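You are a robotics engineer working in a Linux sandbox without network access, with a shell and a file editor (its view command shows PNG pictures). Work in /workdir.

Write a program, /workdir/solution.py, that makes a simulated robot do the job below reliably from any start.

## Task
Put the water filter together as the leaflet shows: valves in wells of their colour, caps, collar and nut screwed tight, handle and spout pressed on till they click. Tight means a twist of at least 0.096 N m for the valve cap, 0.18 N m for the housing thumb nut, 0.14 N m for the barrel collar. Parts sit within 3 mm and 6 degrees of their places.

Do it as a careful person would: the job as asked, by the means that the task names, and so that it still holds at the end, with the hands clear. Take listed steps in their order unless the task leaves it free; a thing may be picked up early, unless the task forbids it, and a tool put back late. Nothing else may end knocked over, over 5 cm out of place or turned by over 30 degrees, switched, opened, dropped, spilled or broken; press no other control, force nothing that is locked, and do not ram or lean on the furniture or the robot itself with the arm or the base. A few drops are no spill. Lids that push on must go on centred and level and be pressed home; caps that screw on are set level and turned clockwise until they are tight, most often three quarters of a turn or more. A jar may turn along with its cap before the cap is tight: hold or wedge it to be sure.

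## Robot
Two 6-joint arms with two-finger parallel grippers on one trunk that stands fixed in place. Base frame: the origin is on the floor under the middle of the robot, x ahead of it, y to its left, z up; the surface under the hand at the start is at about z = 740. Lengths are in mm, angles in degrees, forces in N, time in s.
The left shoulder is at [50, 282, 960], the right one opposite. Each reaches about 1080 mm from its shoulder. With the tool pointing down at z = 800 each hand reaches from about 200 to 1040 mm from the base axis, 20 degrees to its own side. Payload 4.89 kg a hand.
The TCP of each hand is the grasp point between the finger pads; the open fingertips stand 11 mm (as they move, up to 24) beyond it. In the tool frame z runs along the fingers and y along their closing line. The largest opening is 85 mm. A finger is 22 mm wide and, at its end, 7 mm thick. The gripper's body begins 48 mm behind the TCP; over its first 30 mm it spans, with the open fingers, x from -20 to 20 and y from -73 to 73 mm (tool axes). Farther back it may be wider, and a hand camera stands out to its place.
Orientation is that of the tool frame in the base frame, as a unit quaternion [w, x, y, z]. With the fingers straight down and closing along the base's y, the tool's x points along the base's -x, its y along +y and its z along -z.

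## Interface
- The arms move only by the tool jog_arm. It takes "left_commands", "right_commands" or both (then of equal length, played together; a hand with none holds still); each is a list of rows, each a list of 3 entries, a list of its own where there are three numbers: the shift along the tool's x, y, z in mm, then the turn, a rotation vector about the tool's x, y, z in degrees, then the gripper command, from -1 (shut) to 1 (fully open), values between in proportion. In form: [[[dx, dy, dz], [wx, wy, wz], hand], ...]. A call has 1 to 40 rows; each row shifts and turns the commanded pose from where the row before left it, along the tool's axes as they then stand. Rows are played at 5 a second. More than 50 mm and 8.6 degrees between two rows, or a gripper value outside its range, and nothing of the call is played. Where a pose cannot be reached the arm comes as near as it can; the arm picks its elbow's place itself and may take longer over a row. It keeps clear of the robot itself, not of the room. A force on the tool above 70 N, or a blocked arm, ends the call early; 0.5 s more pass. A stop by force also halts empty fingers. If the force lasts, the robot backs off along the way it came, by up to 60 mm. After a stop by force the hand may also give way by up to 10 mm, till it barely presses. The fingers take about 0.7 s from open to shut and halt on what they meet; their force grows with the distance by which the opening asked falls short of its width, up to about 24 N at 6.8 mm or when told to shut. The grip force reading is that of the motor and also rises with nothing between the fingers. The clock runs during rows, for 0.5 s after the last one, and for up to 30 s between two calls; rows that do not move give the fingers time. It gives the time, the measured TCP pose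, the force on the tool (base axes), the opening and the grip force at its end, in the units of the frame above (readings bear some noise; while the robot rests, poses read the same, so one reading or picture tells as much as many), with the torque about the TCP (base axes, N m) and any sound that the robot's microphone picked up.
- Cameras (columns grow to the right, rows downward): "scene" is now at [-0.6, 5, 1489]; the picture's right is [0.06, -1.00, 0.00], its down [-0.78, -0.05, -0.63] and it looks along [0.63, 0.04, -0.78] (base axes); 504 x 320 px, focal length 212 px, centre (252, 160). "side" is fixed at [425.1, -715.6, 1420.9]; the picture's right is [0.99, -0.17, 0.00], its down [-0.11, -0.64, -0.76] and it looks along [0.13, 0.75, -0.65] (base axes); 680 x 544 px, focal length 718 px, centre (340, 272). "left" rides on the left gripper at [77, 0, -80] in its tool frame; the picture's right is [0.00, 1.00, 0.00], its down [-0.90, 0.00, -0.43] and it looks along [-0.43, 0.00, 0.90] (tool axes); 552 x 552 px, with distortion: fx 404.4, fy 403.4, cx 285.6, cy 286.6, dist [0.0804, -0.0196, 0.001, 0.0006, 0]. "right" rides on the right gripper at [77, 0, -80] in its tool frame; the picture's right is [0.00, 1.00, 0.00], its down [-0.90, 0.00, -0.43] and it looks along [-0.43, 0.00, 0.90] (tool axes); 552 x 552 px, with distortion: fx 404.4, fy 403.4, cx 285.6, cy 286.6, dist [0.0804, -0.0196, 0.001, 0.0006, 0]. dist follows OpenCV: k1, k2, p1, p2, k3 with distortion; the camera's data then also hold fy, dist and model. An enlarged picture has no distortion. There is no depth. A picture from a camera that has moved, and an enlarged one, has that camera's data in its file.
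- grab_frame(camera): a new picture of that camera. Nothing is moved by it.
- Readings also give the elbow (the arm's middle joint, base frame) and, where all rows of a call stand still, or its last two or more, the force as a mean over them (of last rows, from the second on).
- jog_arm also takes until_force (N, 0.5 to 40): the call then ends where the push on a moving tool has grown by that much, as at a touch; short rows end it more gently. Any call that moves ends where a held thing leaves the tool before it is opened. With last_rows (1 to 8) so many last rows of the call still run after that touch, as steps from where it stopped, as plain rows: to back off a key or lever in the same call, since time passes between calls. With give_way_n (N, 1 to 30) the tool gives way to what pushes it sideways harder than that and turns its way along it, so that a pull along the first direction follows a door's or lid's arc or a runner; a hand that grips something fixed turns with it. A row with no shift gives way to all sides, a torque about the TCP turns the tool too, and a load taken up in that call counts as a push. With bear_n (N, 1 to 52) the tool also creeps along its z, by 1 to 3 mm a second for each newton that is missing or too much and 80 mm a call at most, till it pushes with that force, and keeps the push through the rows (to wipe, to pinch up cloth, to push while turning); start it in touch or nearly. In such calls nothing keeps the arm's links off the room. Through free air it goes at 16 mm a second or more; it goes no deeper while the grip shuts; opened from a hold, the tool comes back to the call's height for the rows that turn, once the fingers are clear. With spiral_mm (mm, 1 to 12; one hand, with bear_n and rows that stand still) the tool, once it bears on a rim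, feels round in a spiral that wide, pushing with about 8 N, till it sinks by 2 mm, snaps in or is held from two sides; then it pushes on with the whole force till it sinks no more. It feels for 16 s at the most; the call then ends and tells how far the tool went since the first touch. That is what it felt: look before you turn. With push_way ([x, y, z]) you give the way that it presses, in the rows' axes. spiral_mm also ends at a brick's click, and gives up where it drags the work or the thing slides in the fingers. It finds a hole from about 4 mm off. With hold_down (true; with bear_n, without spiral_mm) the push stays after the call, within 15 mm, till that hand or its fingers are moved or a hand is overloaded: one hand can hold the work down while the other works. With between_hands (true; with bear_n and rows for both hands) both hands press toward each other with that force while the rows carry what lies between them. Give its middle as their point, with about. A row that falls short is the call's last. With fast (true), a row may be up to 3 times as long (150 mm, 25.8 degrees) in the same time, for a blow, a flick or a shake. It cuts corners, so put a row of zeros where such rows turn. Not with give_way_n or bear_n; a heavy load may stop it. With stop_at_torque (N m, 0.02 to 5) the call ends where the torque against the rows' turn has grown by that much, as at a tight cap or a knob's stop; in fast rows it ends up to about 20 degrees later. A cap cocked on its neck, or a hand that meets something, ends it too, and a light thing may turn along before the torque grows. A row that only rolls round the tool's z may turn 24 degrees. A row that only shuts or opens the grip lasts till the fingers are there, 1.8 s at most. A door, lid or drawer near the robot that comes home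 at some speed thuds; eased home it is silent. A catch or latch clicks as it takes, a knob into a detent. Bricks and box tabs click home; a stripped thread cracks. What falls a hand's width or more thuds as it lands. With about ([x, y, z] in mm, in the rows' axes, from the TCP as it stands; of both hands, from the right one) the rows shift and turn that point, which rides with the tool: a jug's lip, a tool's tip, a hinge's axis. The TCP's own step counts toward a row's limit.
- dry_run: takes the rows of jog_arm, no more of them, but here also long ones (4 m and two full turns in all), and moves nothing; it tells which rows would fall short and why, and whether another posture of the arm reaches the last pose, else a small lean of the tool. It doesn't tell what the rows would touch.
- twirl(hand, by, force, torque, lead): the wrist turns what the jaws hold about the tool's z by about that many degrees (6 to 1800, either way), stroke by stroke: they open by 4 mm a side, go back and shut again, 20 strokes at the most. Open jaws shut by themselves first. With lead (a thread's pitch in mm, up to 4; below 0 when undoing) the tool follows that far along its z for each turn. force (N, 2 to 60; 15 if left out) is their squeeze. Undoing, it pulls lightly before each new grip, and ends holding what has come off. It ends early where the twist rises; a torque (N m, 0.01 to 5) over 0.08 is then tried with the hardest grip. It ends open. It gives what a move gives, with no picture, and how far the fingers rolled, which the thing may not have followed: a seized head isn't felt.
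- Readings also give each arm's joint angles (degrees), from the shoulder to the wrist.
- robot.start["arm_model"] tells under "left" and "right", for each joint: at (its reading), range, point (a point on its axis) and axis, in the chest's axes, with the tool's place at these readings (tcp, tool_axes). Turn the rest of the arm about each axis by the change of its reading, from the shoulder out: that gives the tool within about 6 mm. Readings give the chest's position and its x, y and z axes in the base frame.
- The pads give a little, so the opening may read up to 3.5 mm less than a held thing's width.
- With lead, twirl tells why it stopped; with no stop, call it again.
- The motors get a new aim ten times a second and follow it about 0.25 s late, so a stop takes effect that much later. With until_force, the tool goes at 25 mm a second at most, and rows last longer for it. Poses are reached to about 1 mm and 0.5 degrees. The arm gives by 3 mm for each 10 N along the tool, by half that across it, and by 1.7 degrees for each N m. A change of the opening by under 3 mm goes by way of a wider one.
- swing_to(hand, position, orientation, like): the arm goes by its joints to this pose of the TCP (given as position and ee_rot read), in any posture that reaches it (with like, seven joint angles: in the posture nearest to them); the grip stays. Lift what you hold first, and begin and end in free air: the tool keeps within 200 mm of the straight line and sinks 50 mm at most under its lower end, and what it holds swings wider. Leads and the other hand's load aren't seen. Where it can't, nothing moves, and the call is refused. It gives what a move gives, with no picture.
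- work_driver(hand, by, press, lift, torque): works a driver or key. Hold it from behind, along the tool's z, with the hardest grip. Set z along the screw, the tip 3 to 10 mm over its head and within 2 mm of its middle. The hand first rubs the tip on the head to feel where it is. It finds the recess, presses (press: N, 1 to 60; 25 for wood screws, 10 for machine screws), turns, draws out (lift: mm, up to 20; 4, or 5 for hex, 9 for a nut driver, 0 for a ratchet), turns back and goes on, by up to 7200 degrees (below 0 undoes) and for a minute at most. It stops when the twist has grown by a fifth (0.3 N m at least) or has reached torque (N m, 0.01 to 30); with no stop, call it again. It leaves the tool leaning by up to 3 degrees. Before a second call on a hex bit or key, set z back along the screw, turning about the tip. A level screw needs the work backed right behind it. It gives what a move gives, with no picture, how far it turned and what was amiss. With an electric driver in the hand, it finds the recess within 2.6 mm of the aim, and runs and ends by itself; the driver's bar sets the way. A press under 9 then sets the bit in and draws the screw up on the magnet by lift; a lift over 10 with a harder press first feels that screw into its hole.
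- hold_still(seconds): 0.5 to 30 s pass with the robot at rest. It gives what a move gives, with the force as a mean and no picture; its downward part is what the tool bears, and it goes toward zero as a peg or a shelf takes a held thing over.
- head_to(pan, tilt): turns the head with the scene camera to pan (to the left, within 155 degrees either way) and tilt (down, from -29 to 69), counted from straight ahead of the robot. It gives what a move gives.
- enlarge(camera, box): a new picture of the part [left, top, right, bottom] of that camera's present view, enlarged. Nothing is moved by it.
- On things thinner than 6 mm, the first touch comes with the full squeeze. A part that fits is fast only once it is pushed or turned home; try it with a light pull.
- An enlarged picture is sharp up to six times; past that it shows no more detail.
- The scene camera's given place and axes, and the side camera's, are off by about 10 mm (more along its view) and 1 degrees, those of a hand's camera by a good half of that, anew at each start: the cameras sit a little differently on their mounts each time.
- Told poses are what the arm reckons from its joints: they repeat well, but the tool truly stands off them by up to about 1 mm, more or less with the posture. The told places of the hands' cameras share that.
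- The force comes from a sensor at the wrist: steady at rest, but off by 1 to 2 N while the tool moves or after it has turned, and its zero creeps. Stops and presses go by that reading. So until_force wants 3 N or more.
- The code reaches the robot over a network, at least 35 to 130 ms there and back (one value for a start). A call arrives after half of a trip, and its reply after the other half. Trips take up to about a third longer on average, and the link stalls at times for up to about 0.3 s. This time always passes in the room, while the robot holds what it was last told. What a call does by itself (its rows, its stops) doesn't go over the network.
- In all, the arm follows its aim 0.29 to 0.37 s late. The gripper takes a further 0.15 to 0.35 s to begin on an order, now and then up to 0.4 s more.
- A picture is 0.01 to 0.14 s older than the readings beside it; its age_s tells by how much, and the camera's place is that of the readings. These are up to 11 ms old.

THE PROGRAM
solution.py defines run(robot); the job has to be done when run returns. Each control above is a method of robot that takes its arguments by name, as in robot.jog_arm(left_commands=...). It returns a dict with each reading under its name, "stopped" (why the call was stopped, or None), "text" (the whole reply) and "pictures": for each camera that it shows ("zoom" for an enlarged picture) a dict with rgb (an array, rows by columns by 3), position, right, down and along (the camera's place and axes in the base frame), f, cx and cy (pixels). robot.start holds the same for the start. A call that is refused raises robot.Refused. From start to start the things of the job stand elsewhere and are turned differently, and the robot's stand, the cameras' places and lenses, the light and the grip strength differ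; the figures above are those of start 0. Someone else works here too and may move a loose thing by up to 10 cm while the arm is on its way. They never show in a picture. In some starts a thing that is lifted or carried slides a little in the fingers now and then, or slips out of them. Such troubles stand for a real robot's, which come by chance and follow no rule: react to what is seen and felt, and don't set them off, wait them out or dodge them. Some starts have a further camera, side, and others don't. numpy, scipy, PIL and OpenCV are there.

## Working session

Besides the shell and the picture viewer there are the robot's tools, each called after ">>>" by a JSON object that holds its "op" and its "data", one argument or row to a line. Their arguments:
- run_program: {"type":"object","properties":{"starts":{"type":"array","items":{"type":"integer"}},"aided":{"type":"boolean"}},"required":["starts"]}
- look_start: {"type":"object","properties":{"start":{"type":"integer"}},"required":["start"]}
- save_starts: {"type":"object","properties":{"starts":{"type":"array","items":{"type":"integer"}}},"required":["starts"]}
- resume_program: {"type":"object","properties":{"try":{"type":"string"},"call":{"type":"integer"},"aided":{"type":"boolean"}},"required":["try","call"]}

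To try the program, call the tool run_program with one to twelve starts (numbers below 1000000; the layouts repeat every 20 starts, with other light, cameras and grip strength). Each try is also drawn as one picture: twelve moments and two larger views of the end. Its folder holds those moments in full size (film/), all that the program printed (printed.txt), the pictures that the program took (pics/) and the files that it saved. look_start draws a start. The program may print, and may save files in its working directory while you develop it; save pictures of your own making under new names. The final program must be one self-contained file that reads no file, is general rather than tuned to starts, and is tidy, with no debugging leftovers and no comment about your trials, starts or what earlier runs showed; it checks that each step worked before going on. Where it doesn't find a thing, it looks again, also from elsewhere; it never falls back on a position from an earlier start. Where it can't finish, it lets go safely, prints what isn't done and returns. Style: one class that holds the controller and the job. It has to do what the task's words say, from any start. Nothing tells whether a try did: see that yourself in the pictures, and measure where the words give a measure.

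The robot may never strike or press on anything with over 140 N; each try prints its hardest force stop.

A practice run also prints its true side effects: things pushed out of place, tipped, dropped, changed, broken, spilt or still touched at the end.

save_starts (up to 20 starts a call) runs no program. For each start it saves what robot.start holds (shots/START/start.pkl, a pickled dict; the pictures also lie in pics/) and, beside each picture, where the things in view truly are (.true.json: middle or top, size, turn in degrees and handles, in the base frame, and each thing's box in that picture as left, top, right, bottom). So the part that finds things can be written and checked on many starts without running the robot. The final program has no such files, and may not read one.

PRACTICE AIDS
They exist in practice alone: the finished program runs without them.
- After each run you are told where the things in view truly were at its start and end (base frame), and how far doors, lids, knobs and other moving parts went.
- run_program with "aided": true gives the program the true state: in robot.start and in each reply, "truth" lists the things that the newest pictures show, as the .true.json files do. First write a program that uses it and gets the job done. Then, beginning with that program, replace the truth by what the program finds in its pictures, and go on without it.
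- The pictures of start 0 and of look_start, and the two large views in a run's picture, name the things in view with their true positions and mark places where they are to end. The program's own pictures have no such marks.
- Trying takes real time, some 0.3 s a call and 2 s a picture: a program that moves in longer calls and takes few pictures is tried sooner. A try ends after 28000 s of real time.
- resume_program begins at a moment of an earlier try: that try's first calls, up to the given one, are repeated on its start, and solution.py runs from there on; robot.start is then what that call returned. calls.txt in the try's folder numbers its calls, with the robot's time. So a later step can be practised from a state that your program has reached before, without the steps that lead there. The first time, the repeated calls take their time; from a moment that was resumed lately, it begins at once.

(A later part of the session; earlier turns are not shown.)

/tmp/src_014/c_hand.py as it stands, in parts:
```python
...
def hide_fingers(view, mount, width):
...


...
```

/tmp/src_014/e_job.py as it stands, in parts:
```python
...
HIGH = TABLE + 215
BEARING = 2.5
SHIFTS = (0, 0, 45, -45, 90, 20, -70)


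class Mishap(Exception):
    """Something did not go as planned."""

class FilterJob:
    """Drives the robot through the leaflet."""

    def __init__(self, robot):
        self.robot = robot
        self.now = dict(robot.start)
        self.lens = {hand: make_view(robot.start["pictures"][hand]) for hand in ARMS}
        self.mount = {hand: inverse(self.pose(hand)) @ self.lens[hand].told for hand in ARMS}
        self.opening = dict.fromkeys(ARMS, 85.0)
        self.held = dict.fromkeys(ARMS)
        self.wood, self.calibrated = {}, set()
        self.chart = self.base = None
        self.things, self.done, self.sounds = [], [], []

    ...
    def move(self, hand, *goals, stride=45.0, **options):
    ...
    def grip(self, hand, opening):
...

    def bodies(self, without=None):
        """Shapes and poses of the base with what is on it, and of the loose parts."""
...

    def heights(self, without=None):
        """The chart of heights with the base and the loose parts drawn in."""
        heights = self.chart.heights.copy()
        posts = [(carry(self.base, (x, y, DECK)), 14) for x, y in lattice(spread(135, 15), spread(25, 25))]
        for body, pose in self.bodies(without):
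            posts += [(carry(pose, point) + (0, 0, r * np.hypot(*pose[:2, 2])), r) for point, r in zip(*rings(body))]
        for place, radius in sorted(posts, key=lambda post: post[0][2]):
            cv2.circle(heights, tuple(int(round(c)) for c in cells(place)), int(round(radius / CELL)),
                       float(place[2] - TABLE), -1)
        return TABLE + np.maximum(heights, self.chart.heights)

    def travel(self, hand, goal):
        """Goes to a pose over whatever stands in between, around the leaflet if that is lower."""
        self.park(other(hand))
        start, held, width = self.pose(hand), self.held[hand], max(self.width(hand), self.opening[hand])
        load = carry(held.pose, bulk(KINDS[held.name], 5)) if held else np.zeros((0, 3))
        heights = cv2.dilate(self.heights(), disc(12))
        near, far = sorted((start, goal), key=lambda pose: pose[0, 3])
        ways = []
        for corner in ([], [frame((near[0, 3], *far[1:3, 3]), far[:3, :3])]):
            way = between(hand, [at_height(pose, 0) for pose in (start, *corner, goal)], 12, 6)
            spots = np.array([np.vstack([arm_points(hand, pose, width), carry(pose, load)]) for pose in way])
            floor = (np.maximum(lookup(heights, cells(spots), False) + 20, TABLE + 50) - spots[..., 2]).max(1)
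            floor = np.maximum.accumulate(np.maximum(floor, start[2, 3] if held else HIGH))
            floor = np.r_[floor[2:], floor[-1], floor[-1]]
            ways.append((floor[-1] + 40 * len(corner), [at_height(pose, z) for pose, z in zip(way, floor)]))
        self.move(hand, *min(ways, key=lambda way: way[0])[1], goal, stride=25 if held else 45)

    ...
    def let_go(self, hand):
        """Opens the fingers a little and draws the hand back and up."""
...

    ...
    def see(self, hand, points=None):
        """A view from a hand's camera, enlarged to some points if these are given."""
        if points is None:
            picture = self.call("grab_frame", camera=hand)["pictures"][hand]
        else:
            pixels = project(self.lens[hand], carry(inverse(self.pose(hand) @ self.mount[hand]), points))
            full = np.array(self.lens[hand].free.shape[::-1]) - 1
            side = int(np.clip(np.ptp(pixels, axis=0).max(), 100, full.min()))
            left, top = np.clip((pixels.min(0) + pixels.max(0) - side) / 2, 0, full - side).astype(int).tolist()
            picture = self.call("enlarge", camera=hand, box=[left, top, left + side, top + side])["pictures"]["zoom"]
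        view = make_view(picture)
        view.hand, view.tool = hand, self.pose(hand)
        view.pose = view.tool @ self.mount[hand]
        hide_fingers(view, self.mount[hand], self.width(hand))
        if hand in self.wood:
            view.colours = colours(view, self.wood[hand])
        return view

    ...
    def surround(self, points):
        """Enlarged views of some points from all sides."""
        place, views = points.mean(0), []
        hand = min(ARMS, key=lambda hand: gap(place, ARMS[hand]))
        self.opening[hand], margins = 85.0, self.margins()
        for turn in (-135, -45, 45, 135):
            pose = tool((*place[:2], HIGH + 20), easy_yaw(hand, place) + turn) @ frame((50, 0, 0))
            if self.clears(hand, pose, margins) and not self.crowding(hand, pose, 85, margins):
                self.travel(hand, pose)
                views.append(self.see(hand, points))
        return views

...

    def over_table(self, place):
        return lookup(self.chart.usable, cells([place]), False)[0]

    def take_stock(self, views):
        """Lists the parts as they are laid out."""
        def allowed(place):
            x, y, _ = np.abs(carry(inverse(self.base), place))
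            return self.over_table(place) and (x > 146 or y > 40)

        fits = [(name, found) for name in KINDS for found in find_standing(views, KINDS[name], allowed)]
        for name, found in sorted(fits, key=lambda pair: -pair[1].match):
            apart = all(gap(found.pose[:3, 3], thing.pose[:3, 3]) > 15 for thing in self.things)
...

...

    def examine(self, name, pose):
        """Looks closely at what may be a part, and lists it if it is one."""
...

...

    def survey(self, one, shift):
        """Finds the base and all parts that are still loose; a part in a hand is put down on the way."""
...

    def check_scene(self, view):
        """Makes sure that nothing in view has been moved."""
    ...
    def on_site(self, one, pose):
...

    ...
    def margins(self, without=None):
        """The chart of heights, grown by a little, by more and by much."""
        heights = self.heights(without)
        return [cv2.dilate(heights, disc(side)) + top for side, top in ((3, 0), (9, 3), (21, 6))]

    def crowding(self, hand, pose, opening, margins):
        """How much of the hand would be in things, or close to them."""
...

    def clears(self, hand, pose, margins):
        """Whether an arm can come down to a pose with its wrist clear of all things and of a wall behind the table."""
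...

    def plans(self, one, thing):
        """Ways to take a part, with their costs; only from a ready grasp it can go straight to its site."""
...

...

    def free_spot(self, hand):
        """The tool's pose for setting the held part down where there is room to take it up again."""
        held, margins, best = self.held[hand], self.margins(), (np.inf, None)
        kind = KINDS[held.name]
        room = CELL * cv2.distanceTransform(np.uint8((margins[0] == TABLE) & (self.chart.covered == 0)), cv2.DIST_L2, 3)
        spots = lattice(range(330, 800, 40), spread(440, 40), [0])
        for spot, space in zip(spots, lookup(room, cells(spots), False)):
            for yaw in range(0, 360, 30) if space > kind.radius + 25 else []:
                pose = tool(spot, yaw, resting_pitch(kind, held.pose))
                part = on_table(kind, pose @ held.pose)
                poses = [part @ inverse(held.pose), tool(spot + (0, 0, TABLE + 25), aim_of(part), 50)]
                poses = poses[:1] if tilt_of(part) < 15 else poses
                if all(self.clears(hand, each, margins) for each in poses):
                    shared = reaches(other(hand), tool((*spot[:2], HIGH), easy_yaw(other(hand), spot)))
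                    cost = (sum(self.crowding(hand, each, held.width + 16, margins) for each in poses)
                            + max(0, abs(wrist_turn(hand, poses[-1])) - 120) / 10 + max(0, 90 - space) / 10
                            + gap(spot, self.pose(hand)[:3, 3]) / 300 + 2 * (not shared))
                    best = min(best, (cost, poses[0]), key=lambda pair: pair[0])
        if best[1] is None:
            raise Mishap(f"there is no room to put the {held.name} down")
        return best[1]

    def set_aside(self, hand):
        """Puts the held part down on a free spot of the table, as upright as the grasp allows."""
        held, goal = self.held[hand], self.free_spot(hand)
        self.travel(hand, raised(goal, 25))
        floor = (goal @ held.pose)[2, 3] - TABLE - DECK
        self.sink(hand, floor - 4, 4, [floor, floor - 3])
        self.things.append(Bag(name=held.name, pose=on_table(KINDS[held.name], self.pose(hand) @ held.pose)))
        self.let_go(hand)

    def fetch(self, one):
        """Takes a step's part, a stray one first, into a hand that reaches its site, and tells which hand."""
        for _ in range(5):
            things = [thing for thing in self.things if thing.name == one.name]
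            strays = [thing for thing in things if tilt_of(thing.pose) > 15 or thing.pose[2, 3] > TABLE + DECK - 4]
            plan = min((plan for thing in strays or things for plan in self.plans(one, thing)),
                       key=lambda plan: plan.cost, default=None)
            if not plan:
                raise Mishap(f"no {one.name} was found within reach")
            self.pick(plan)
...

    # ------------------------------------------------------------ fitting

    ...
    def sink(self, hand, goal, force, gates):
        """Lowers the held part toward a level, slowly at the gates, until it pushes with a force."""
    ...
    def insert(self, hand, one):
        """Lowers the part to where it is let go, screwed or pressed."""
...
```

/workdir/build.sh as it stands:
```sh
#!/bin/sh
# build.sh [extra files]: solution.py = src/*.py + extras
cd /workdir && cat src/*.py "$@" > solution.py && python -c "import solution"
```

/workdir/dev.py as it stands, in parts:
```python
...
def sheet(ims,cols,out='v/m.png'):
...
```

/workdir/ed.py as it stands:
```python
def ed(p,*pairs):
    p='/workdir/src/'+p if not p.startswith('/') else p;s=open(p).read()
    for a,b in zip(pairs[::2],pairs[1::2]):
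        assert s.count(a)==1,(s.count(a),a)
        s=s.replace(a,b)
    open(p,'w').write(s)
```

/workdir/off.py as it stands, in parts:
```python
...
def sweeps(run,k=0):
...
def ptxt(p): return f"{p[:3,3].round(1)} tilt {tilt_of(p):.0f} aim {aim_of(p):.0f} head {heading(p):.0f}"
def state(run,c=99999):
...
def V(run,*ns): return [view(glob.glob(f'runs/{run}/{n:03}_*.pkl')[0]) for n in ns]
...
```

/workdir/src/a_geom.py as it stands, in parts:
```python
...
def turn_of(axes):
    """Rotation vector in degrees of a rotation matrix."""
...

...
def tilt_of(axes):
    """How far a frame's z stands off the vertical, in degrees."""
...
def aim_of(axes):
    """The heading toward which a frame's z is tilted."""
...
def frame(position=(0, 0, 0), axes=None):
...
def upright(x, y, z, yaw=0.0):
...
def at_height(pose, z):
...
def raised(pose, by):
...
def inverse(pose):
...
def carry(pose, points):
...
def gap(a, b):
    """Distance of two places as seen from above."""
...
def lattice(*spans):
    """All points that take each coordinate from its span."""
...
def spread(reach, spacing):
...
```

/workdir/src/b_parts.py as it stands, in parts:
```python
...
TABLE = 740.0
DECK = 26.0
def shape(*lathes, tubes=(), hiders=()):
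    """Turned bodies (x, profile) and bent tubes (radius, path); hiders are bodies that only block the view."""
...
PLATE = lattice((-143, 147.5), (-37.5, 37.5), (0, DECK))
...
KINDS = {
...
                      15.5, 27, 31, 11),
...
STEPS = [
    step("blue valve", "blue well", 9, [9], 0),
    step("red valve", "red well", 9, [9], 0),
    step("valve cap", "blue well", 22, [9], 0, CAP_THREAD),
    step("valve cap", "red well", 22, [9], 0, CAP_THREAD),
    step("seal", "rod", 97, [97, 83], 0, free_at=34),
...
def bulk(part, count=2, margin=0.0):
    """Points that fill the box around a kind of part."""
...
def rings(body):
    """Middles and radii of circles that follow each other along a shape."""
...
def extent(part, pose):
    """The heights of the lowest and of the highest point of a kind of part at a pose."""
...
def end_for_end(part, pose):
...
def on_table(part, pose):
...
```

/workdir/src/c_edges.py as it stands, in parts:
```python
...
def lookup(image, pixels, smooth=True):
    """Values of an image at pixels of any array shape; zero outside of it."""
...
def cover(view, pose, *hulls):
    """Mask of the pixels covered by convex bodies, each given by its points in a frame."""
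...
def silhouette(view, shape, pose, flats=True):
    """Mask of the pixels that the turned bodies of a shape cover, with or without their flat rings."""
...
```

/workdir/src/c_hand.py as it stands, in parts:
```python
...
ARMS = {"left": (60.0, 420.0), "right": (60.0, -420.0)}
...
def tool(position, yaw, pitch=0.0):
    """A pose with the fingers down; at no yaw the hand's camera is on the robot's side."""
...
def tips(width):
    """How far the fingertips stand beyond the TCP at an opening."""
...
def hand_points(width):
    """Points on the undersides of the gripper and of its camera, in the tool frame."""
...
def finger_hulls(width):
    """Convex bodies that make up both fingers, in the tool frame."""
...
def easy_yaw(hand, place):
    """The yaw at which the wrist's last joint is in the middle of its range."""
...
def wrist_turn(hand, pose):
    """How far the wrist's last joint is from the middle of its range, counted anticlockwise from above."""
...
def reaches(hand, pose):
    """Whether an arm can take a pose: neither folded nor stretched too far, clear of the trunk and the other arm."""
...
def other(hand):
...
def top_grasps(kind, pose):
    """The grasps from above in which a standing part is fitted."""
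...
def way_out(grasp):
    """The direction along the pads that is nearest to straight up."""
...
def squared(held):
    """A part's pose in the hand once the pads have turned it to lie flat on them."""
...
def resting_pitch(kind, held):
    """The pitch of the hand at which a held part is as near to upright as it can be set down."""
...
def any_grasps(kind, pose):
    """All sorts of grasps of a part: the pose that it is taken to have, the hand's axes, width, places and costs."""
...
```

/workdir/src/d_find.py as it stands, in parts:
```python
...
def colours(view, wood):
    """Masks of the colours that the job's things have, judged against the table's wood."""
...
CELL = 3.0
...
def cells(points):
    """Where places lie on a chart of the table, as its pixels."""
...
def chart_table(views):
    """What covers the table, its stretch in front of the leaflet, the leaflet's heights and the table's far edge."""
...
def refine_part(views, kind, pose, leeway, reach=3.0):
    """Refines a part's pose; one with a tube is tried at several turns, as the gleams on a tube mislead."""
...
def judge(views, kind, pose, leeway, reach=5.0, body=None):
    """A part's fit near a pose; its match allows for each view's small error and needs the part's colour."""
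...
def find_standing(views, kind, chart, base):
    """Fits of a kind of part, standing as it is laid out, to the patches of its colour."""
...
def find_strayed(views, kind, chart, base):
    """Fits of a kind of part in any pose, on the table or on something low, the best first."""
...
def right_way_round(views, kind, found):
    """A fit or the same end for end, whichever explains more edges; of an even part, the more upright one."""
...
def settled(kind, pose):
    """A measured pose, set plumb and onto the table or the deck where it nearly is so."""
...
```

```bash
cd /workdir && python - <<'EOF'
from ed import ed
s=open('src/e_job.py').read()
def swap(a,b,new):
    global s
    i=s.index(a);j=s.index(b,i);s=s[:i]+new+s[j:]
swap('    def heights(','    def travel(','''    def heights(self, without=None):
        """A chart of heights: stands and unknown things count as low, the base and the parts are drawn in."""
        heights = np.float32(12 * self.chart.covered * self.chart.usable)
        plate = cv2.convexHull(cells(carry(self.base, PLATE)).round().astype(np.int32))
        cv2.polylines(heights, [plate], True, 0, 6)
        if without and extent(KINDS[without.name], without.pose)[0] < TABLE + 2:
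            for point, radius in zip(*rings(KINDS[without.name].shape)):
                stamp(heights, carry(without.pose, point), radius + 6, 0)
        cv2.fillConvexPoly(heights, plate, DECK)
        posts = [(carry(self.base, (x, 0, 19)), 6) for x in (-149, -155)]
        for body, pose in self.bodies(without):
            posts += [(carry(pose, point) + (0, 0, r * np.hypot(*pose[:2, 2])), r) for point, r in zip(*rings(body))]
        for place, radius in sorted(posts, key=lambda post: post[0][2]):
            stamp(heights, place, radius, place[2] - TABLE)
        return TABLE + np.maximum(heights, self.chart.leaflet)

''')
swap('    def over_table(','        for name, found in sorted(fits','''    def take_stock(self, views):
        """Lists the parts as they are laid out."""
        fits = [(name, found) for name in KINDS for found in find_standing(views, KINDS[name], self.chart, self.base)]
''')
swap('    def examine(','    def survey(','''    def unexplained(self, view):
        """A view with the known things masked out."""
        solid, whole = (np.uint8(sum(silhouette(view, *body, flats) for body in self.bodies()) == 0)
                        for flats in (False, True))
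        left = {name: mask & cv2.erode(whole, np.ones((5, 5))) for name, mask in view.colours.items()}
        return Bag(**{**vars(view), "free": view.free & solid, "colours": left})

    def examine(self, name, pose):
        """Looks closely at what may be a part, and lists it if it is one."""
        kind = KINDS[name]
        views = [self.unexplained(view) for view in self.surround(carry(pose, bulk(kind, margin=25)))]
        if not views:
            return False
        best = max([judge(views, kind, pose, (3, 3, 3, 4, 4, 4)), *find_strayed(views, kind, self.chart, self.base)],
                   key=lambda found: found.match)
        if best.match > 0.38:
            self.things.append(Bag(name=name, pose=settled(kind, right_way_round(views, kind, best).pose)))
        return best.match > 0.38

    def search(self, views, name):
        """Looks for a part that has been moved or has fallen, among what the known things do not explain."""
        kind, tried = KINDS[name], []
        for found in find_strayed([self.unexplained(view) for view in views], kind, self.chart, self.base):
            middle = carry(found.pose, kind.shape.middle)
            if found.match > 0.2 and len(tried) < 3 and all(gap(middle, place) > 30 for place in tried):
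                tried.append(middle)
                if self.examine(name, found.pose):
                    return

''')
swap('    def crowding(','    def clears(','''    def crowding(self, pose, opening, margins, shifts=(0, 0, 0)):
        """How much of the hand would be in things, or close to them, at a pose or at some shifts of it."""
        spots = carry(pose, hand_points(round(opening))) + np.asarray(shifts)[..., None, :]
        return sum(weight * np.clip(lookup(chart, cells(spots), False) - spots[..., 2], 0, 5).sum(-1)
                   for chart, weight in zip(margins, (2, 0.5, 0.1, 0.01)))

''')
swap('    def plans(','    def free_spot(','''    def plan(self, one, thing, pose, grasp, width, slack, cost, margins):
        """A grasp as a plan for each hand that can take it; one like a grasp that has failed costs more."""
        site = self.site(one, 230)[:3, 3]
        cost += sum(60 for failed in self.failed if gap(failed[:3, 3], grasp[:3, 3]) < 20
                    and np.linalg.norm(turn_of(failed[:3, :3].T @ grasp[:3, :3])) < 28)
        for hand in ARMS:
            if self.clears(hand, grasp, margins):
                effort = max(gap(grasp[:3, 3], ARMS[hand]), gap(site, ARMS[hand])) / 100
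                yield Bag(cost=cost + effort + abs(wrist_turn(hand, grasp)) / 300, hand=hand, thing=thing, pose=pose,
                          grasp=grasp, width=width, opening=min(width + slack, 85.0))

    def ready_plans(self, one, thing):
        """Plans to take a standing part so that it can go straight to its site."""
        kind, margins, site = one.kind, self.margins(without=thing), self.site(one, 230)[:3, 3]
        for grasp in top_grasps(kind, thing.pose) if tilt_of(thing.pose) < 12 else []:
            askew = 10 * abs((inverse(grasp) @ thing.pose)[1, 0]) * len(kind.shape.tubes)
            cost = self.crowding(grasp, kind.width + 16, margins) + 180 - tilt_of(grasp) + askew
            yield from (plan for plan in self.plan(one, thing, thing.pose, grasp, kind.width, 16, cost, margins)
                        if reaches(plan.hand, tool(site, easy_yaw(plan.hand, site))))

    def moving_plans(self, one, thing):
        """Plans to take a part in any way, to carry it to where there is room and if possible to stand it up."""
        kind, margins = one.kind, self.margins(without=thing)
        for pose, axes, width, places, costs in any_grasps(kind, thing.pose):
            turn = frame(axes=axes)
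            held = inverse(turn) @ pose
            costs = costs + (tilt_of(tool((0, 0, 0), 0, resting_pitch(kind, held)) @ held) / 5
                             + (180 - tilt_of(axes)) / 30 + 6 * abs(axes[2, 1]))
            way = places[:, None] + np.outer((0, 20, 60) if abs(axes[2, 1]) > 0.1 else [0], way_out(turn))
            for slack, risk in ((16, 0), (8, 4)):
                total = costs + risk + self.crowding(turn, width + slack, margins, way).max(1)
                grasp = frame(places[total.argmin()], axes)
                yield from self.plan(one, thing, pose, grasp, width, slack, total.min(), margins)

    def pick(self, plan):
        """Takes hold of a part, after a look from high up and one from close by."""
        hand, thing, grasp = plan.hand, plan.thing, plan.grasp
        kind, out = KINDS[thing.name], way_out(plan.grasp)
        depth = extent(kind, plan.pose)[1] - carry(grasp, lattice((-11, 11), [0], [tips(plan.width)]))[:, 2].min()
        above = frame((depth + 25) * out) @ grasp
        self.opening[hand] = 85.0
        self.travel(hand, at_height(above, max(HIGH, above[2, 3])))
        self.check_scene(self.see(hand))
        self.things = [rest for rest in self.things if rest is not thing]
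        self.failed.append(grasp)
        self.opening[hand] = plan.opening
        self.move(hand, above)
        view = self.see(hand, carry(plan.pose, bulk(kind, margin=10)))
        found = refine_part([view], kind, plan.pose, (3, 3, 0, 0, 0, 3))
        if found.match < 0.25:
            raise Mishap(f"the {thing.name} is no longer where it was")
        grasp = frame((*found.x[:2], 0)) @ grasp
        self.move(hand, frame((depth + 10) * out) @ grasp, grasp, stride=5, until_force=10)
        self.grip(hand, 0)
        if not -6 < self.width(hand) - plan.width < 3 or self.width(hand) < 2:
            raise Mishap(f"the fingers did not get hold of the {thing.name}")
        self.failed.pop()
        self.held[hand] = Bag(name=thing.name, width=self.width(hand),
                              pose=squared(inverse(self.pose(hand)) @ found.pose))

''')
swap('    def free_spot(','    # ------------------------------------------------------------ fitting','''    def free_spot(self, hand):
        """The tool's pose for setting the held part down where there is room to take it up again."""
        held, margins, best = self.held[hand], self.margins(), (np.inf, None)
        kind = KINDS[held.name]
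        rest = tool((0, 0, 0), 0, resting_pitch(kind, held.pose))
        corners = carry(rest, lattice((-11, 11), [0], [tips(held.width) + 1]))
        rest = raised(rest, TABLE - min(extent(kind, rest @ held.pose)[0], *corners[:, 2]))
        room = CELL * cv2.distanceTransform((margins[0] == TABLE) & self.chart.usable, cv2.DIST_L2, 3)
        spots = lattice(range(330, 880, 40), spread(480, 40), [0])
        for spot, space in zip(spots, lookup(room, cells(spots), False)):
            for yaw in range(0, 360, 30) if space > kind.radius + 25 else []:
                poses = [upright(*spot, yaw) @ rest]
                if tilt_of(rest @ held.pose) > 12:
                    poses.append(tool(spot + (0, 0, TABLE + 25), aim_of(poses[0] @ held.pose), 50))
                if all(self.clears(hand, each, margins) for each in poses):
                    shared = reaches(other(hand), tool((*spot[:2], HIGH), easy_yaw(other(hand), spot)))
                    cost = (sum(self.crowding(each, held.width + 16, margins) for each in poses)
                            + max(0, abs(wrist_turn(hand, poses[-1])) - 120) / 10 + max(0, 110 - space) / 10
                            + gap(spot, self.pose(hand)[:3, 3]) / 300 + 2 * (not shared))
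                    best = min(best, (cost, poses[0]), key=lambda pair: pair[0])
        if best[1] is None:
            raise Mishap(f"there is no room to put the {held.name} down")
        return best[1]

    def set_aside(self, hand):
        """Puts the held part down on a free spot of the table, as upright as the grasp allows."""
        held, goal = self.held[hand], self.free_spot(hand)
        self.travel(hand, raised(goal, 25))
        floor = (goal @ held.pose)[2, 3] - TABLE - DECK
        self.sink(hand, floor - 6, 4, [floor, floor - 5])
        pose = on_table(KINDS[held.name], self.pose(hand) @ held.pose)
        self.let_go(hand)
        if tilt_of(pose) < 12:
            self.things.append(Bag(name=held.name, pose=settled(KINDS[held.name], pose)))
        else:
            self.examine(held.name, pose)

    def fetch(self, one):
        """Takes a step's part, a stray one first, into a hand that reaches its site, and tells which hand."""
        for _ in range(5):
            things = [thing for thing in self.things if thing.name == one.name]
            strays = [thing for thing in things if tilt_of(thing.pose) > 12 or thing.pose[2, 3] > TABLE + DECK - 4]
            plan = ready = cheapest(plan for thing in strays or things for plan in self.ready_plans(one, thing))
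            if ready.cost > DETOUR:
                moving = cheapest(plan for thing in strays or things for plan in self.moving_plans(one, thing))
                plan = moving if moving.cost + DETOUR < ready.cost else ready
            if plan.cost == np.inf:
                raise Mishap(f"no {one.name} was found within reach")
            self.pick(plan)
            if plan is not ready or not self.on_site(one, plan.pose):
                self.move(plan.hand, frame(25 * way_out(plan.grasp)) @ self.pose(plan.hand), stride=10)
            if plan is ready:
                return plan.hand
            self.set_aside(plan.hand)
        raise Mishap(f"the {one.name} could not be stood up")

''')
open('src/e_job.py','w').write(s)
ed('e_job.py',
'''        hide_fingers(view, self.mount[hand], self.width(hand))
''','''        view.free &= 1 - cover(view, view.tool, *finger_hulls(self.width(hand)))
''',
'''not self.crowding(hand, pose, 85, margins)''','''not self.crowding(pose, 85, margins)''',
'''        """The chart of heights, grown by a little, by more and by much."""''','''        """The chart of heights as it is, and grown by a little, by more and by much."""''',
'''((3, 0), (9, 3), (21, 6))''','''((0, 0), (3, 1), (9, 3), (21, 6))''',
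'''self.things, self.done, self.sounds = [], [], []''','''self.things, self.done, self.sounds, self.failed = [], [], [], []''',
'''BEARING = 2.5
''','''BEARING = 2.5
DETOUR = 40.0
''',
'''class FilterJob:''','''def cheapest(plans):
    return min(plans, key=lambda plan: plan.cost, default=Bag(cost=np.inf))


class FilterJob:''')
EOF
./build.sh; cat > /tmp/t7.py <<'EOF'
import sys;sys.path.insert(0,'/workdir')
from off import *
ims=[]
cases=[('014_start8',1,'blue valve',None),('014_start6',2,'spout',66),('014_start12',1,'filter housing',32),('014_start14',3,'pump handle',76),('014_start14',1,'piston',32),('014_start9',1,'seal',32),('014_start2',2,'valve cap',66)]
for run,k,name,n in cases[int(sys.argv[1])::2]:
    vs,_=sweeps(run,k);j=state(run,0);j.base=vs[0].base;j.things=[Bag(**t) for t in vs[0].things];kind=KINDS[name];one=[o for o in STEPS if o.name==name][0]
    j.done={'014_start6':[STEPS[10],STEPS[12]],'014_start14':STEPS[10:9+k],'014_start2':[STEPS[13]]}.get(run,[])
    j.chart=c=chart_table(vs);ims.append(np.dstack([c.covered*200,c.usable*100,c.leaflet.clip(0,255)]).astype(np.uint8))
    t=time.process_time();F=find_strayed([j.unexplained(v) for v in vs],kind,c,j.base);print(run,name,len(F),'%.0fs'%(time.process_time()-t),[t['centre'] for t in vs[1].truth if t['name']==name],c.edge)
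    seen=[]
    for f in F:
        m=carry(f.pose,kind.shape.middle)
        if f.match>.15 and all(gap(m,q)>30 for q in seen): seen.append(m);print('   %.2f'%f.match,ptxt(f.pose))
    pose=F[0].pose
    if n:
        vs=[j.unexplained(v) for v in V(run,*range(n,n+4))];t=time.process_time();F=find_strayed(vs,kind,c,j.base)
        a,b=[judge(vs,kind,p,(3,3,3,4,4,4)) for p in(F[0].pose,end_for_end(kind,F[0].pose))];pose=settled(kind,right_way_round(vs,kind,F[0]).pose)
        print('  close %.2f (%.2f %d | %.2f %d)'%(F[0].match,a.match,a.count,b.match,b.count),ptxt(pose),'%.0fs'%(time.process_time()-t))
    th=Bag(name=name,pose=pose);j.things.append(th);t=time.process_time()
    r=cheapest(j.ready_plans(one,th));ps=sorted(j.moving_plans(one,th),key=lambda p:p.cost);print('  ready',r.cost,len(ps),'%.0fs'%(time.process_time()-t))
    for p in ps[:3]:
        held=inverse(p.grasp)@p.pose
        print('    %.1f'%p.cost,p.hand,'lean %.0f roll %.0f'%(180-tilt_of(p.grasp),np.degrees(np.arcsin(p.grasp[2,1]))),p.width,p.opening,'after %.0f'%tilt_of(tool((0,0,0),0,resting_pitch(kind,held))@held),carry(held,kind.shape.middle))
sheet(ims,2,f'v/m{sys.argv[1]}.png')
EOF
python /tmp/t7.py 0 > /tmp/o0 2>&1 & python /tmp/t7.py 1; wait; cat /tmp/o0
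```

```text
014_start6 spout 255 24s [[586.0, -79.0, 748.0]] 1029.0
   0.72 [806.1 385.  755. ] tilt 4 aim -142 head -1
   0.70 [578.5 -46.8 750. ] tilt 86 aim -51 head -140
   0.49 [838.8 -30.5 763.3] tilt 1 aim 169 head 141
   0.48 [785.1  19.3 737.2] tilt 1 aim 31 head 79
   0.47 [778.6  87.6 763.6] tilt 5 aim 131 head -101
   0.45 [532.8 209.9 737.7] tilt 4 aim -40 head -49
   0.42 [793.7 147.9 753.6] tilt 91 aim 103 head 13
   0.40 [891.2 -37.  755.5] tilt 86 aim 163 head 74
   0.39 [782.1 130.6 764.7] tilt 89 aim -49 head -139
   0.34 [824.1 336.9 779.4] tilt 93 aim 99 head 8
   0.30 [917.7 -29.4 754.2] tilt 93 aim 22 head 113
   0.17 [648.  -36.5 752.6] tilt 4 aim -100 head 24
  close 0.68 (0.67 1390 | 0.41 1318) [577.8 -46.4 752.5] tilt 91 aim -53 head -143 17s
014_start8 blue valve 12 1s [[839.0, 113.0, 747.0]] 1077.0
   0.80 [829.  110.2 746.1] tilt 91 aim 18 head -162
Traceback (most recent call last):
  File "/tmp/t7.py", line 20, in <module>
    r=cheapest(j.ready_plans(one,th));ps=sorted(j.moving_plans(one,th),key=lambda p:p.cost);print('  ready',r.cost,len(ps),'%.0fs'%(time.process_time()-t))
  File "/workdir/solution.py", line 835, in cheapest
    return min(plans, key=lambda plan: plan.cost, default=Bag(cost=np.inf))
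  File "/workdir/solution.py", line 1184, in ready_plans
    kind, margins, site = one.kind, self.margins(without=thing), self.site(one, 230)[:3, 3]
                                    ~~~~~~~~~~~~^^^^^^^^^^^^^^^
  File "/workdir/solution.py", line 1155, in margins
    heights = self.heights(without)
  File "/workdir/solution.py", line 911, in heights
    stamp(heights, carry(without.pose, point), radius + 6, 0)
    ^^^^^
NameError: name 'stamp' is not defined. Did you mean: 'step'?Traceback (most recent call last):
  File "/tmp/t7.py", line 20, in <module>
    r=cheapest(j.ready_plans(one,th));ps=sorted(j.moving_plans(one,th),key=lambda p:p.cost);print('  ready',r.cost,len(ps),'%.0fs'%(time.process_time()-t))
  File "/workdir/solution.py", line 835, in cheapest
    return min(plans, key=lambda plan: plan.cost, default=Bag(cost=np.inf))
  File "/workdir/solution.py", line 1184, in ready_plans
    kind, margins, site = one.kind, self.margins(without=thing), self.site(one, 230)[:3, 3]
                                    ~~~~~~~~~~~~^^^^^^^^^^^^^^^
  File "/workdir/solution.py", line 1155, in margins
    heights = self.heights(without)
  File "/workdir/solution.py", line 911, in heights
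    stamp(heights, carry(without.pose, point), radius + 6, 0)
    ^^^^^
NameError: name 'stamp' is not defined. Did you mean: 'step'?
```

```bash
cd /workdir && ls && wc -l src/*.py
```

```text
ba.py
build.sh
cmpmodel.py
col.py
crop.py
det.py
dev.py
ed.py
gm.py
lib0.py
main.py
mech.py
mechlib.py
mont.py
off.py
pics
q.py
runs
sec.sh
sf2.py
shapefit.py
shots
solution.py
src
start0
stats.py
story.sh
v
x5.npy
x5b.npy
z_dev.py
z_exp.py
z_ids.py
   85 src/a_geom.py
  156 src/b_parts.py
  207 src/c_edges.py
  188 src/c_hand.py
  184 src/d_find.py
  699 src/e_job.py
 1519 total
```

```bash
cd /workdir && cat src/a_geom.py src/b_parts.py
```

```text
from functools import cache
from types import SimpleNamespace as Bag

import cv2
import numpy as np
from scipy.ndimage import median_filter
from scipy.spatial.transform import Rotation

# ---------------------------------------------------------------- geometry


def spin(vector):
    """Rotation matrix of a rotation vector in degrees."""
    return cv2.Rodrigues(np.radians(np.array(vector, float)))[0]


def turn_of(axes):
    """Rotation vector in degrees of a rotation matrix."""
    return np.degrees(Rotation.from_matrix(axes).as_rotvec())


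def heading(axes):
    return float(np.degrees(np.arctan2(axes[1, 0], axes[0, 0])))


def tilt_of(axes):
    """How far a frame's z stands off the vertical, in degrees."""
    return float(np.degrees(np.arccos(np.clip(axes[2, 2], -1, 1))))


def aim_of(axes):
    """The heading toward which a frame's z is tilted."""
    return float(np.degrees(np.arctan2(axes[1, 2], axes[0, 2])))


def frame(position=(0, 0, 0), axes=None):
    pose = np.eye(4)
    pose[:3, 3] = position
    if axes is not None:
        pose[:3, :3] = axes
    return pose


def upright(x, y, z, yaw=0.0):
    return frame((x, y, z), spin((0, 0, yaw)))


def at_height(pose, z):
    return frame((*pose[:2, 3], z), pose[:3, :3])


def raised(pose, by):
    return frame((0, 0, by)) @ pose


def inverse(pose):
    return frame(-pose[:3, :3].T @ pose[:3, 3], pose[:3, :3].T)


def carry(pose, points):
    return np.asarray(points, float) @ pose[:3, :3].T + pose[:3, 3]


def unit(vectors):
    return vectors / (np.linalg.norm(vectors, axis=-1, keepdims=True) + 1e-12)


def wrap(angle):
    return (angle + 180.0) % 360.0 - 180.0


def gap(a, b):
    """Distance of two places as seen from above."""
    return float(np.hypot(a[0] - b[0], a[1] - b[1]))


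def lattice(*spans):
    """All points that take each coordinate from its span."""
    return np.stack(np.meshgrid(*spans, indexing="ij"), -1).reshape(-1, len(spans)).astype(float)


def spread(reach, spacing):
    return np.arange(-(reach // spacing), reach // spacing + 1) * spacing


# ---------------------------------------------------------------- the things of the job
# Lengths in mm. A turned body is a profile of (radius, height) pairs; the filter base's frame has
# its origin on the table under the blue well and its x toward the outlet.

TABLE = 740.0
DECK = 26.0


def shape(*lathes, tubes=(), hiders=()):
    """Turned bodies (x, profile) and bent tubes (radius, path); hiders are bodies that only block the view."""
    corners = np.array([(x, 0, z) for x, profile in lathes for _, z in profile])
    return Bag(lathes=list(lathes), tubes=list(tubes), hiders=list(hiders),
               middle=(corners.min(0) + corners.max(0)) / 2)


def turned(*profile, tubes=()):
    """A body closed at both ends."""
    return shape((0, [(0, profile[0][1]), *profile, (0, profile[-1][1])]), tubes=tubes)


def bend(x, z, radius, first, last):
    return [(x + radius * np.cos(a), 0, z + radius * np.sin(a)) for a in np.radians(np.linspace(first, last, 16))]


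SPOUT_TUBE = np.array([(0, 0, z) for z in range(26, 44)] + bend(14, 44, 14, 180, 90)
                      + [(x, 0, 58) for x in range(15, 25)] + bend(25, 49, 9, 90, 0)
                      + [(34, 0, z) for z in range(48, 39, -1)], float)
WELL = [(18.6, 25.6), (10.45, 25.6), (10.45, 35), (6.9, 34.9), (6.9, 25.6)]
BARREL = [(22.15, 29.5), (19, 29.5), (19, 99.6), (18.1, 100.6), (14.85, 100.6), (13.2, 99), (0, 99)]
ROD = [(3.95, 25.6), (3.95, 121.6), (2.9, 122.9), (0, 122.9)]
NIPPLE = [(5, 29.6), (5, 42.4), (4.2, 43.4), (0, 43.4)]
PLATE = lattice((-143, 147.5), (-37.5, 37.5), (0, DECK))
SITES = {"red well": (-120.1, WELL), "barrel": (-60.05, BARREL), "blue well": (0, WELL), "rod": (64.05, ROD),
         "nipple": (127.15, NIPPLE)}


def kind(colour, body, radius, height, width, hold, foot=0.0, lies=((90, 0),), even=False):
    """A kind of part.

    Width is what the fingers span, hold the fingertips' height on the part and foot its stand's height.
    Lies are the tilts, each with a turn about its own axis, at which it rests on its side.
    An even part is the same at both ends.
    """
    return Bag(colour=colour, shape=body, radius=radius, height=height, width=width, hold=hold, foot=foot, lies=lies,
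               even=even)


VALVE = turned((6.45, 0.8), (6.45, 21.1), (5.5, 22))
KINDS = {
    "blue valve": kind("blue", VALVE, 6.5, 22, 13, 11.5, even=True),
    "red valve": kind("red", VALVE, 6.5, 22, 13, 11.5, even=True),
    "valve cap": kind("black", turned((11.25, 1), (12.2, 0), (15.05, 0), (15.05, 24.3), (13.05, 26.3)),
                      15.5, 27, 31, 11),
    "seal": kind("orange", turned((21.05, 0.3), (21.05, 4.6), (5.35, 5), (4.5, 4.2)), 21, 5, 42, -1.5, 17.8,
                 even=True),
    "carbon core": kind("black", turned((4.5, 0.5), (10.95, 0), (10.95, 69.3), (4.5, 68.8)), 11, 69.5, 22, 42,
                        even=True),
    "ceramic element": kind("pale", turned((11.65, 1), (12.95, 0), (21, 0), (21, 69.6), (12.95, 70), (11.65, 69)),
                            21, 70, 42, 42, even=True),
    "filter housing": kind("teal", turned((23, 0), (26.7, 0), (26.7, 4.7), (25.95, 5.2), (25.95, 80.2), (22.95, 83.7),
                                          (4.3, 83.7)), 26.7, 84, 52, 54),
    "housing thumb nut": kind("yellow", turned((14.5, 4.3), (14.5, 13.9), (14.03, 14.9), (4.3, 14.9)),
                              15, 15, 30, 5.5),
    "piston": kind("pale", turned((13, 1), (13, 15.3), (6, 15.7), (6, 110.8), (4.45, 112.2)), 13, 112, 12, 84, 10,
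                   lies=((94, 0),)),
    "barrel collar": kind("black", turned((20, 0), (23.8, 0), (24.05, 15), (22, 17), (6.6, 17)), 24.5, 17, 49, 3),
    "pump handle": kind("yellow", turned((6.5, 0), (11, 0), (11, 12), (20, 13), (21, 15.8), (21, 25), (17, 31.1)),
                        21, 33, 42, 11, lies=((90, 0), (55, 0))),
    "spout": kind("pale", turned((11.5, 0.85), (11.5, 22.1), tubes=[(3.43, SPOUT_TUBE)]), 11.5, 62, 23, 10,
                  lies=((93, 75), (93, -75))),
}


def step(name, site, top, gates, seat, thread=None, snaps=False, free_at=None):
    """A step of the leaflet, with heights of the part's bottom over the deck.

    The part clears its site above top, meets a narrow mouth at each gate and ends at its seat.
    With free_at the hand can bring it no lower, and it slides the rest of the way.
    """
    return Bag(name=name, kind=KINDS[name], site=site, top=top, gates=gates, seat=seat, thread=thread, snaps=snaps,
               free_at=free_at)


CAP_THREAD = Bag(pitch=2.0, turns=3, tight=0.096)
NUT_THREAD = Bag(pitch=1.5, turns=6, tight=0.18)
COLLAR_THREAD = Bag(pitch=3.0, turns=3, tight=0.14)
STEPS = [
    step("blue valve", "blue well", 9, [9], 0),
    step("red valve", "red well", 9, [9], 0),
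    step("valve cap", "blue well", 22, [9], 0, CAP_THREAD),
    step("valve cap", "red well", 22, [9], 0, CAP_THREAD),
    step("seal", "rod", 97, [97, 83], 0, free_at=34),
    step("carbon core", "rod", 97, [97], 5),
    step("ceramic element", "rod", 97, [74.5], 5),
    step("seal", "rod", 97, [97, 83], 75, free_at=78),
    step("filter housing", "rod", 97, [17, 3.5], 0),
    step("housing thumb nut", "rod", 97, [97], 84, NUT_THREAD),
    step("piston", "barrel", 75, [75], 0),
    step("barrel collar", "barrel", 112, [99, 75], 65, COLLAR_THREAD),
    step("pump handle", "barrel", 112, [112], 98, snaps=True),
    step("spout", "nipple", 17.5, [17.5], 4, snaps=True),
]


def assembly(done, only=None):
    """The shape of the base with the parts of the done steps on it; only a site's or a step's edges count."""
    bodies = [(site, None, lathe) for site, lathe in SITES.items()]
    for one in done:
        profile = [(r, z + DECK + one.seat) for r, z in one.kind.shape.lathes[0][1]]
        bodies.append((one.site, one, (SITES[one.site][0], profile)))
    counts = [only is None or only is one or only == site for site, one, _ in bodies]
    return shape(*[body[2] for body, count in zip(bodies, counts) if count],
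                 hiders=[body[2] for body, count in zip(bodies, counts) if not count])


def bulk(part, count=2, margin=0.0):
    """Points that fill the box around a kind of part."""
    reach = max([part.radius] + [radius + path[:, 0].max() for radius, path in part.shape.tubes])
    spans = (-part.radius, reach), (-part.radius, part.radius), (0, part.height)
    return lattice(*(np.linspace(low - margin, high + margin, count) for low, high in spans))


def rings(body):
    """Middles and radii of circles that follow each other along a shape."""
    found = [(x, 0, z, r) for x, profile in body.lathes for a, b in zip(profile, profile[1:])
             for r, z in np.linspace(a, b, 2 + int(abs(b[1] - a[1]) / 10))]
    found = np.array(found + [(*point, r) for r, path in body.tubes for point in path])
    return found[:, :3], found[:, 3]


def circle(radius, count):
    angles = np.linspace(0, 2 * np.pi, count, endpoint=False)
    return radius * np.c_[np.cos(angles), np.sin(angles), 0 * angles]


def skin(body):
    """Points all over a shape."""
    return np.vstack([middle + circle(radius, 16) for middle, radius in zip(*rings(body))])


def extent(part, pose):
    """The heights of the lowest and of the highest point of a kind of part at a pose."""
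    middles, radii = rings(part.shape)
    heights, sag = carry(pose, middles)[:, 2], radii * np.hypot(*pose[:2, 2])
    ends = carry(pose, [(0, 0, 0), (0, 0, part.height)])[:, 2]
    return min(*(heights - sag), *ends), max(*(heights + sag), *ends)


def end_for_end(part, pose):
    return pose @ frame(part.shape.middle, DOWN) @ frame(-part.shape.middle)


def on_table(part, pose):
    return raised(pose, TABLE - extent(part, pose)[0])
```

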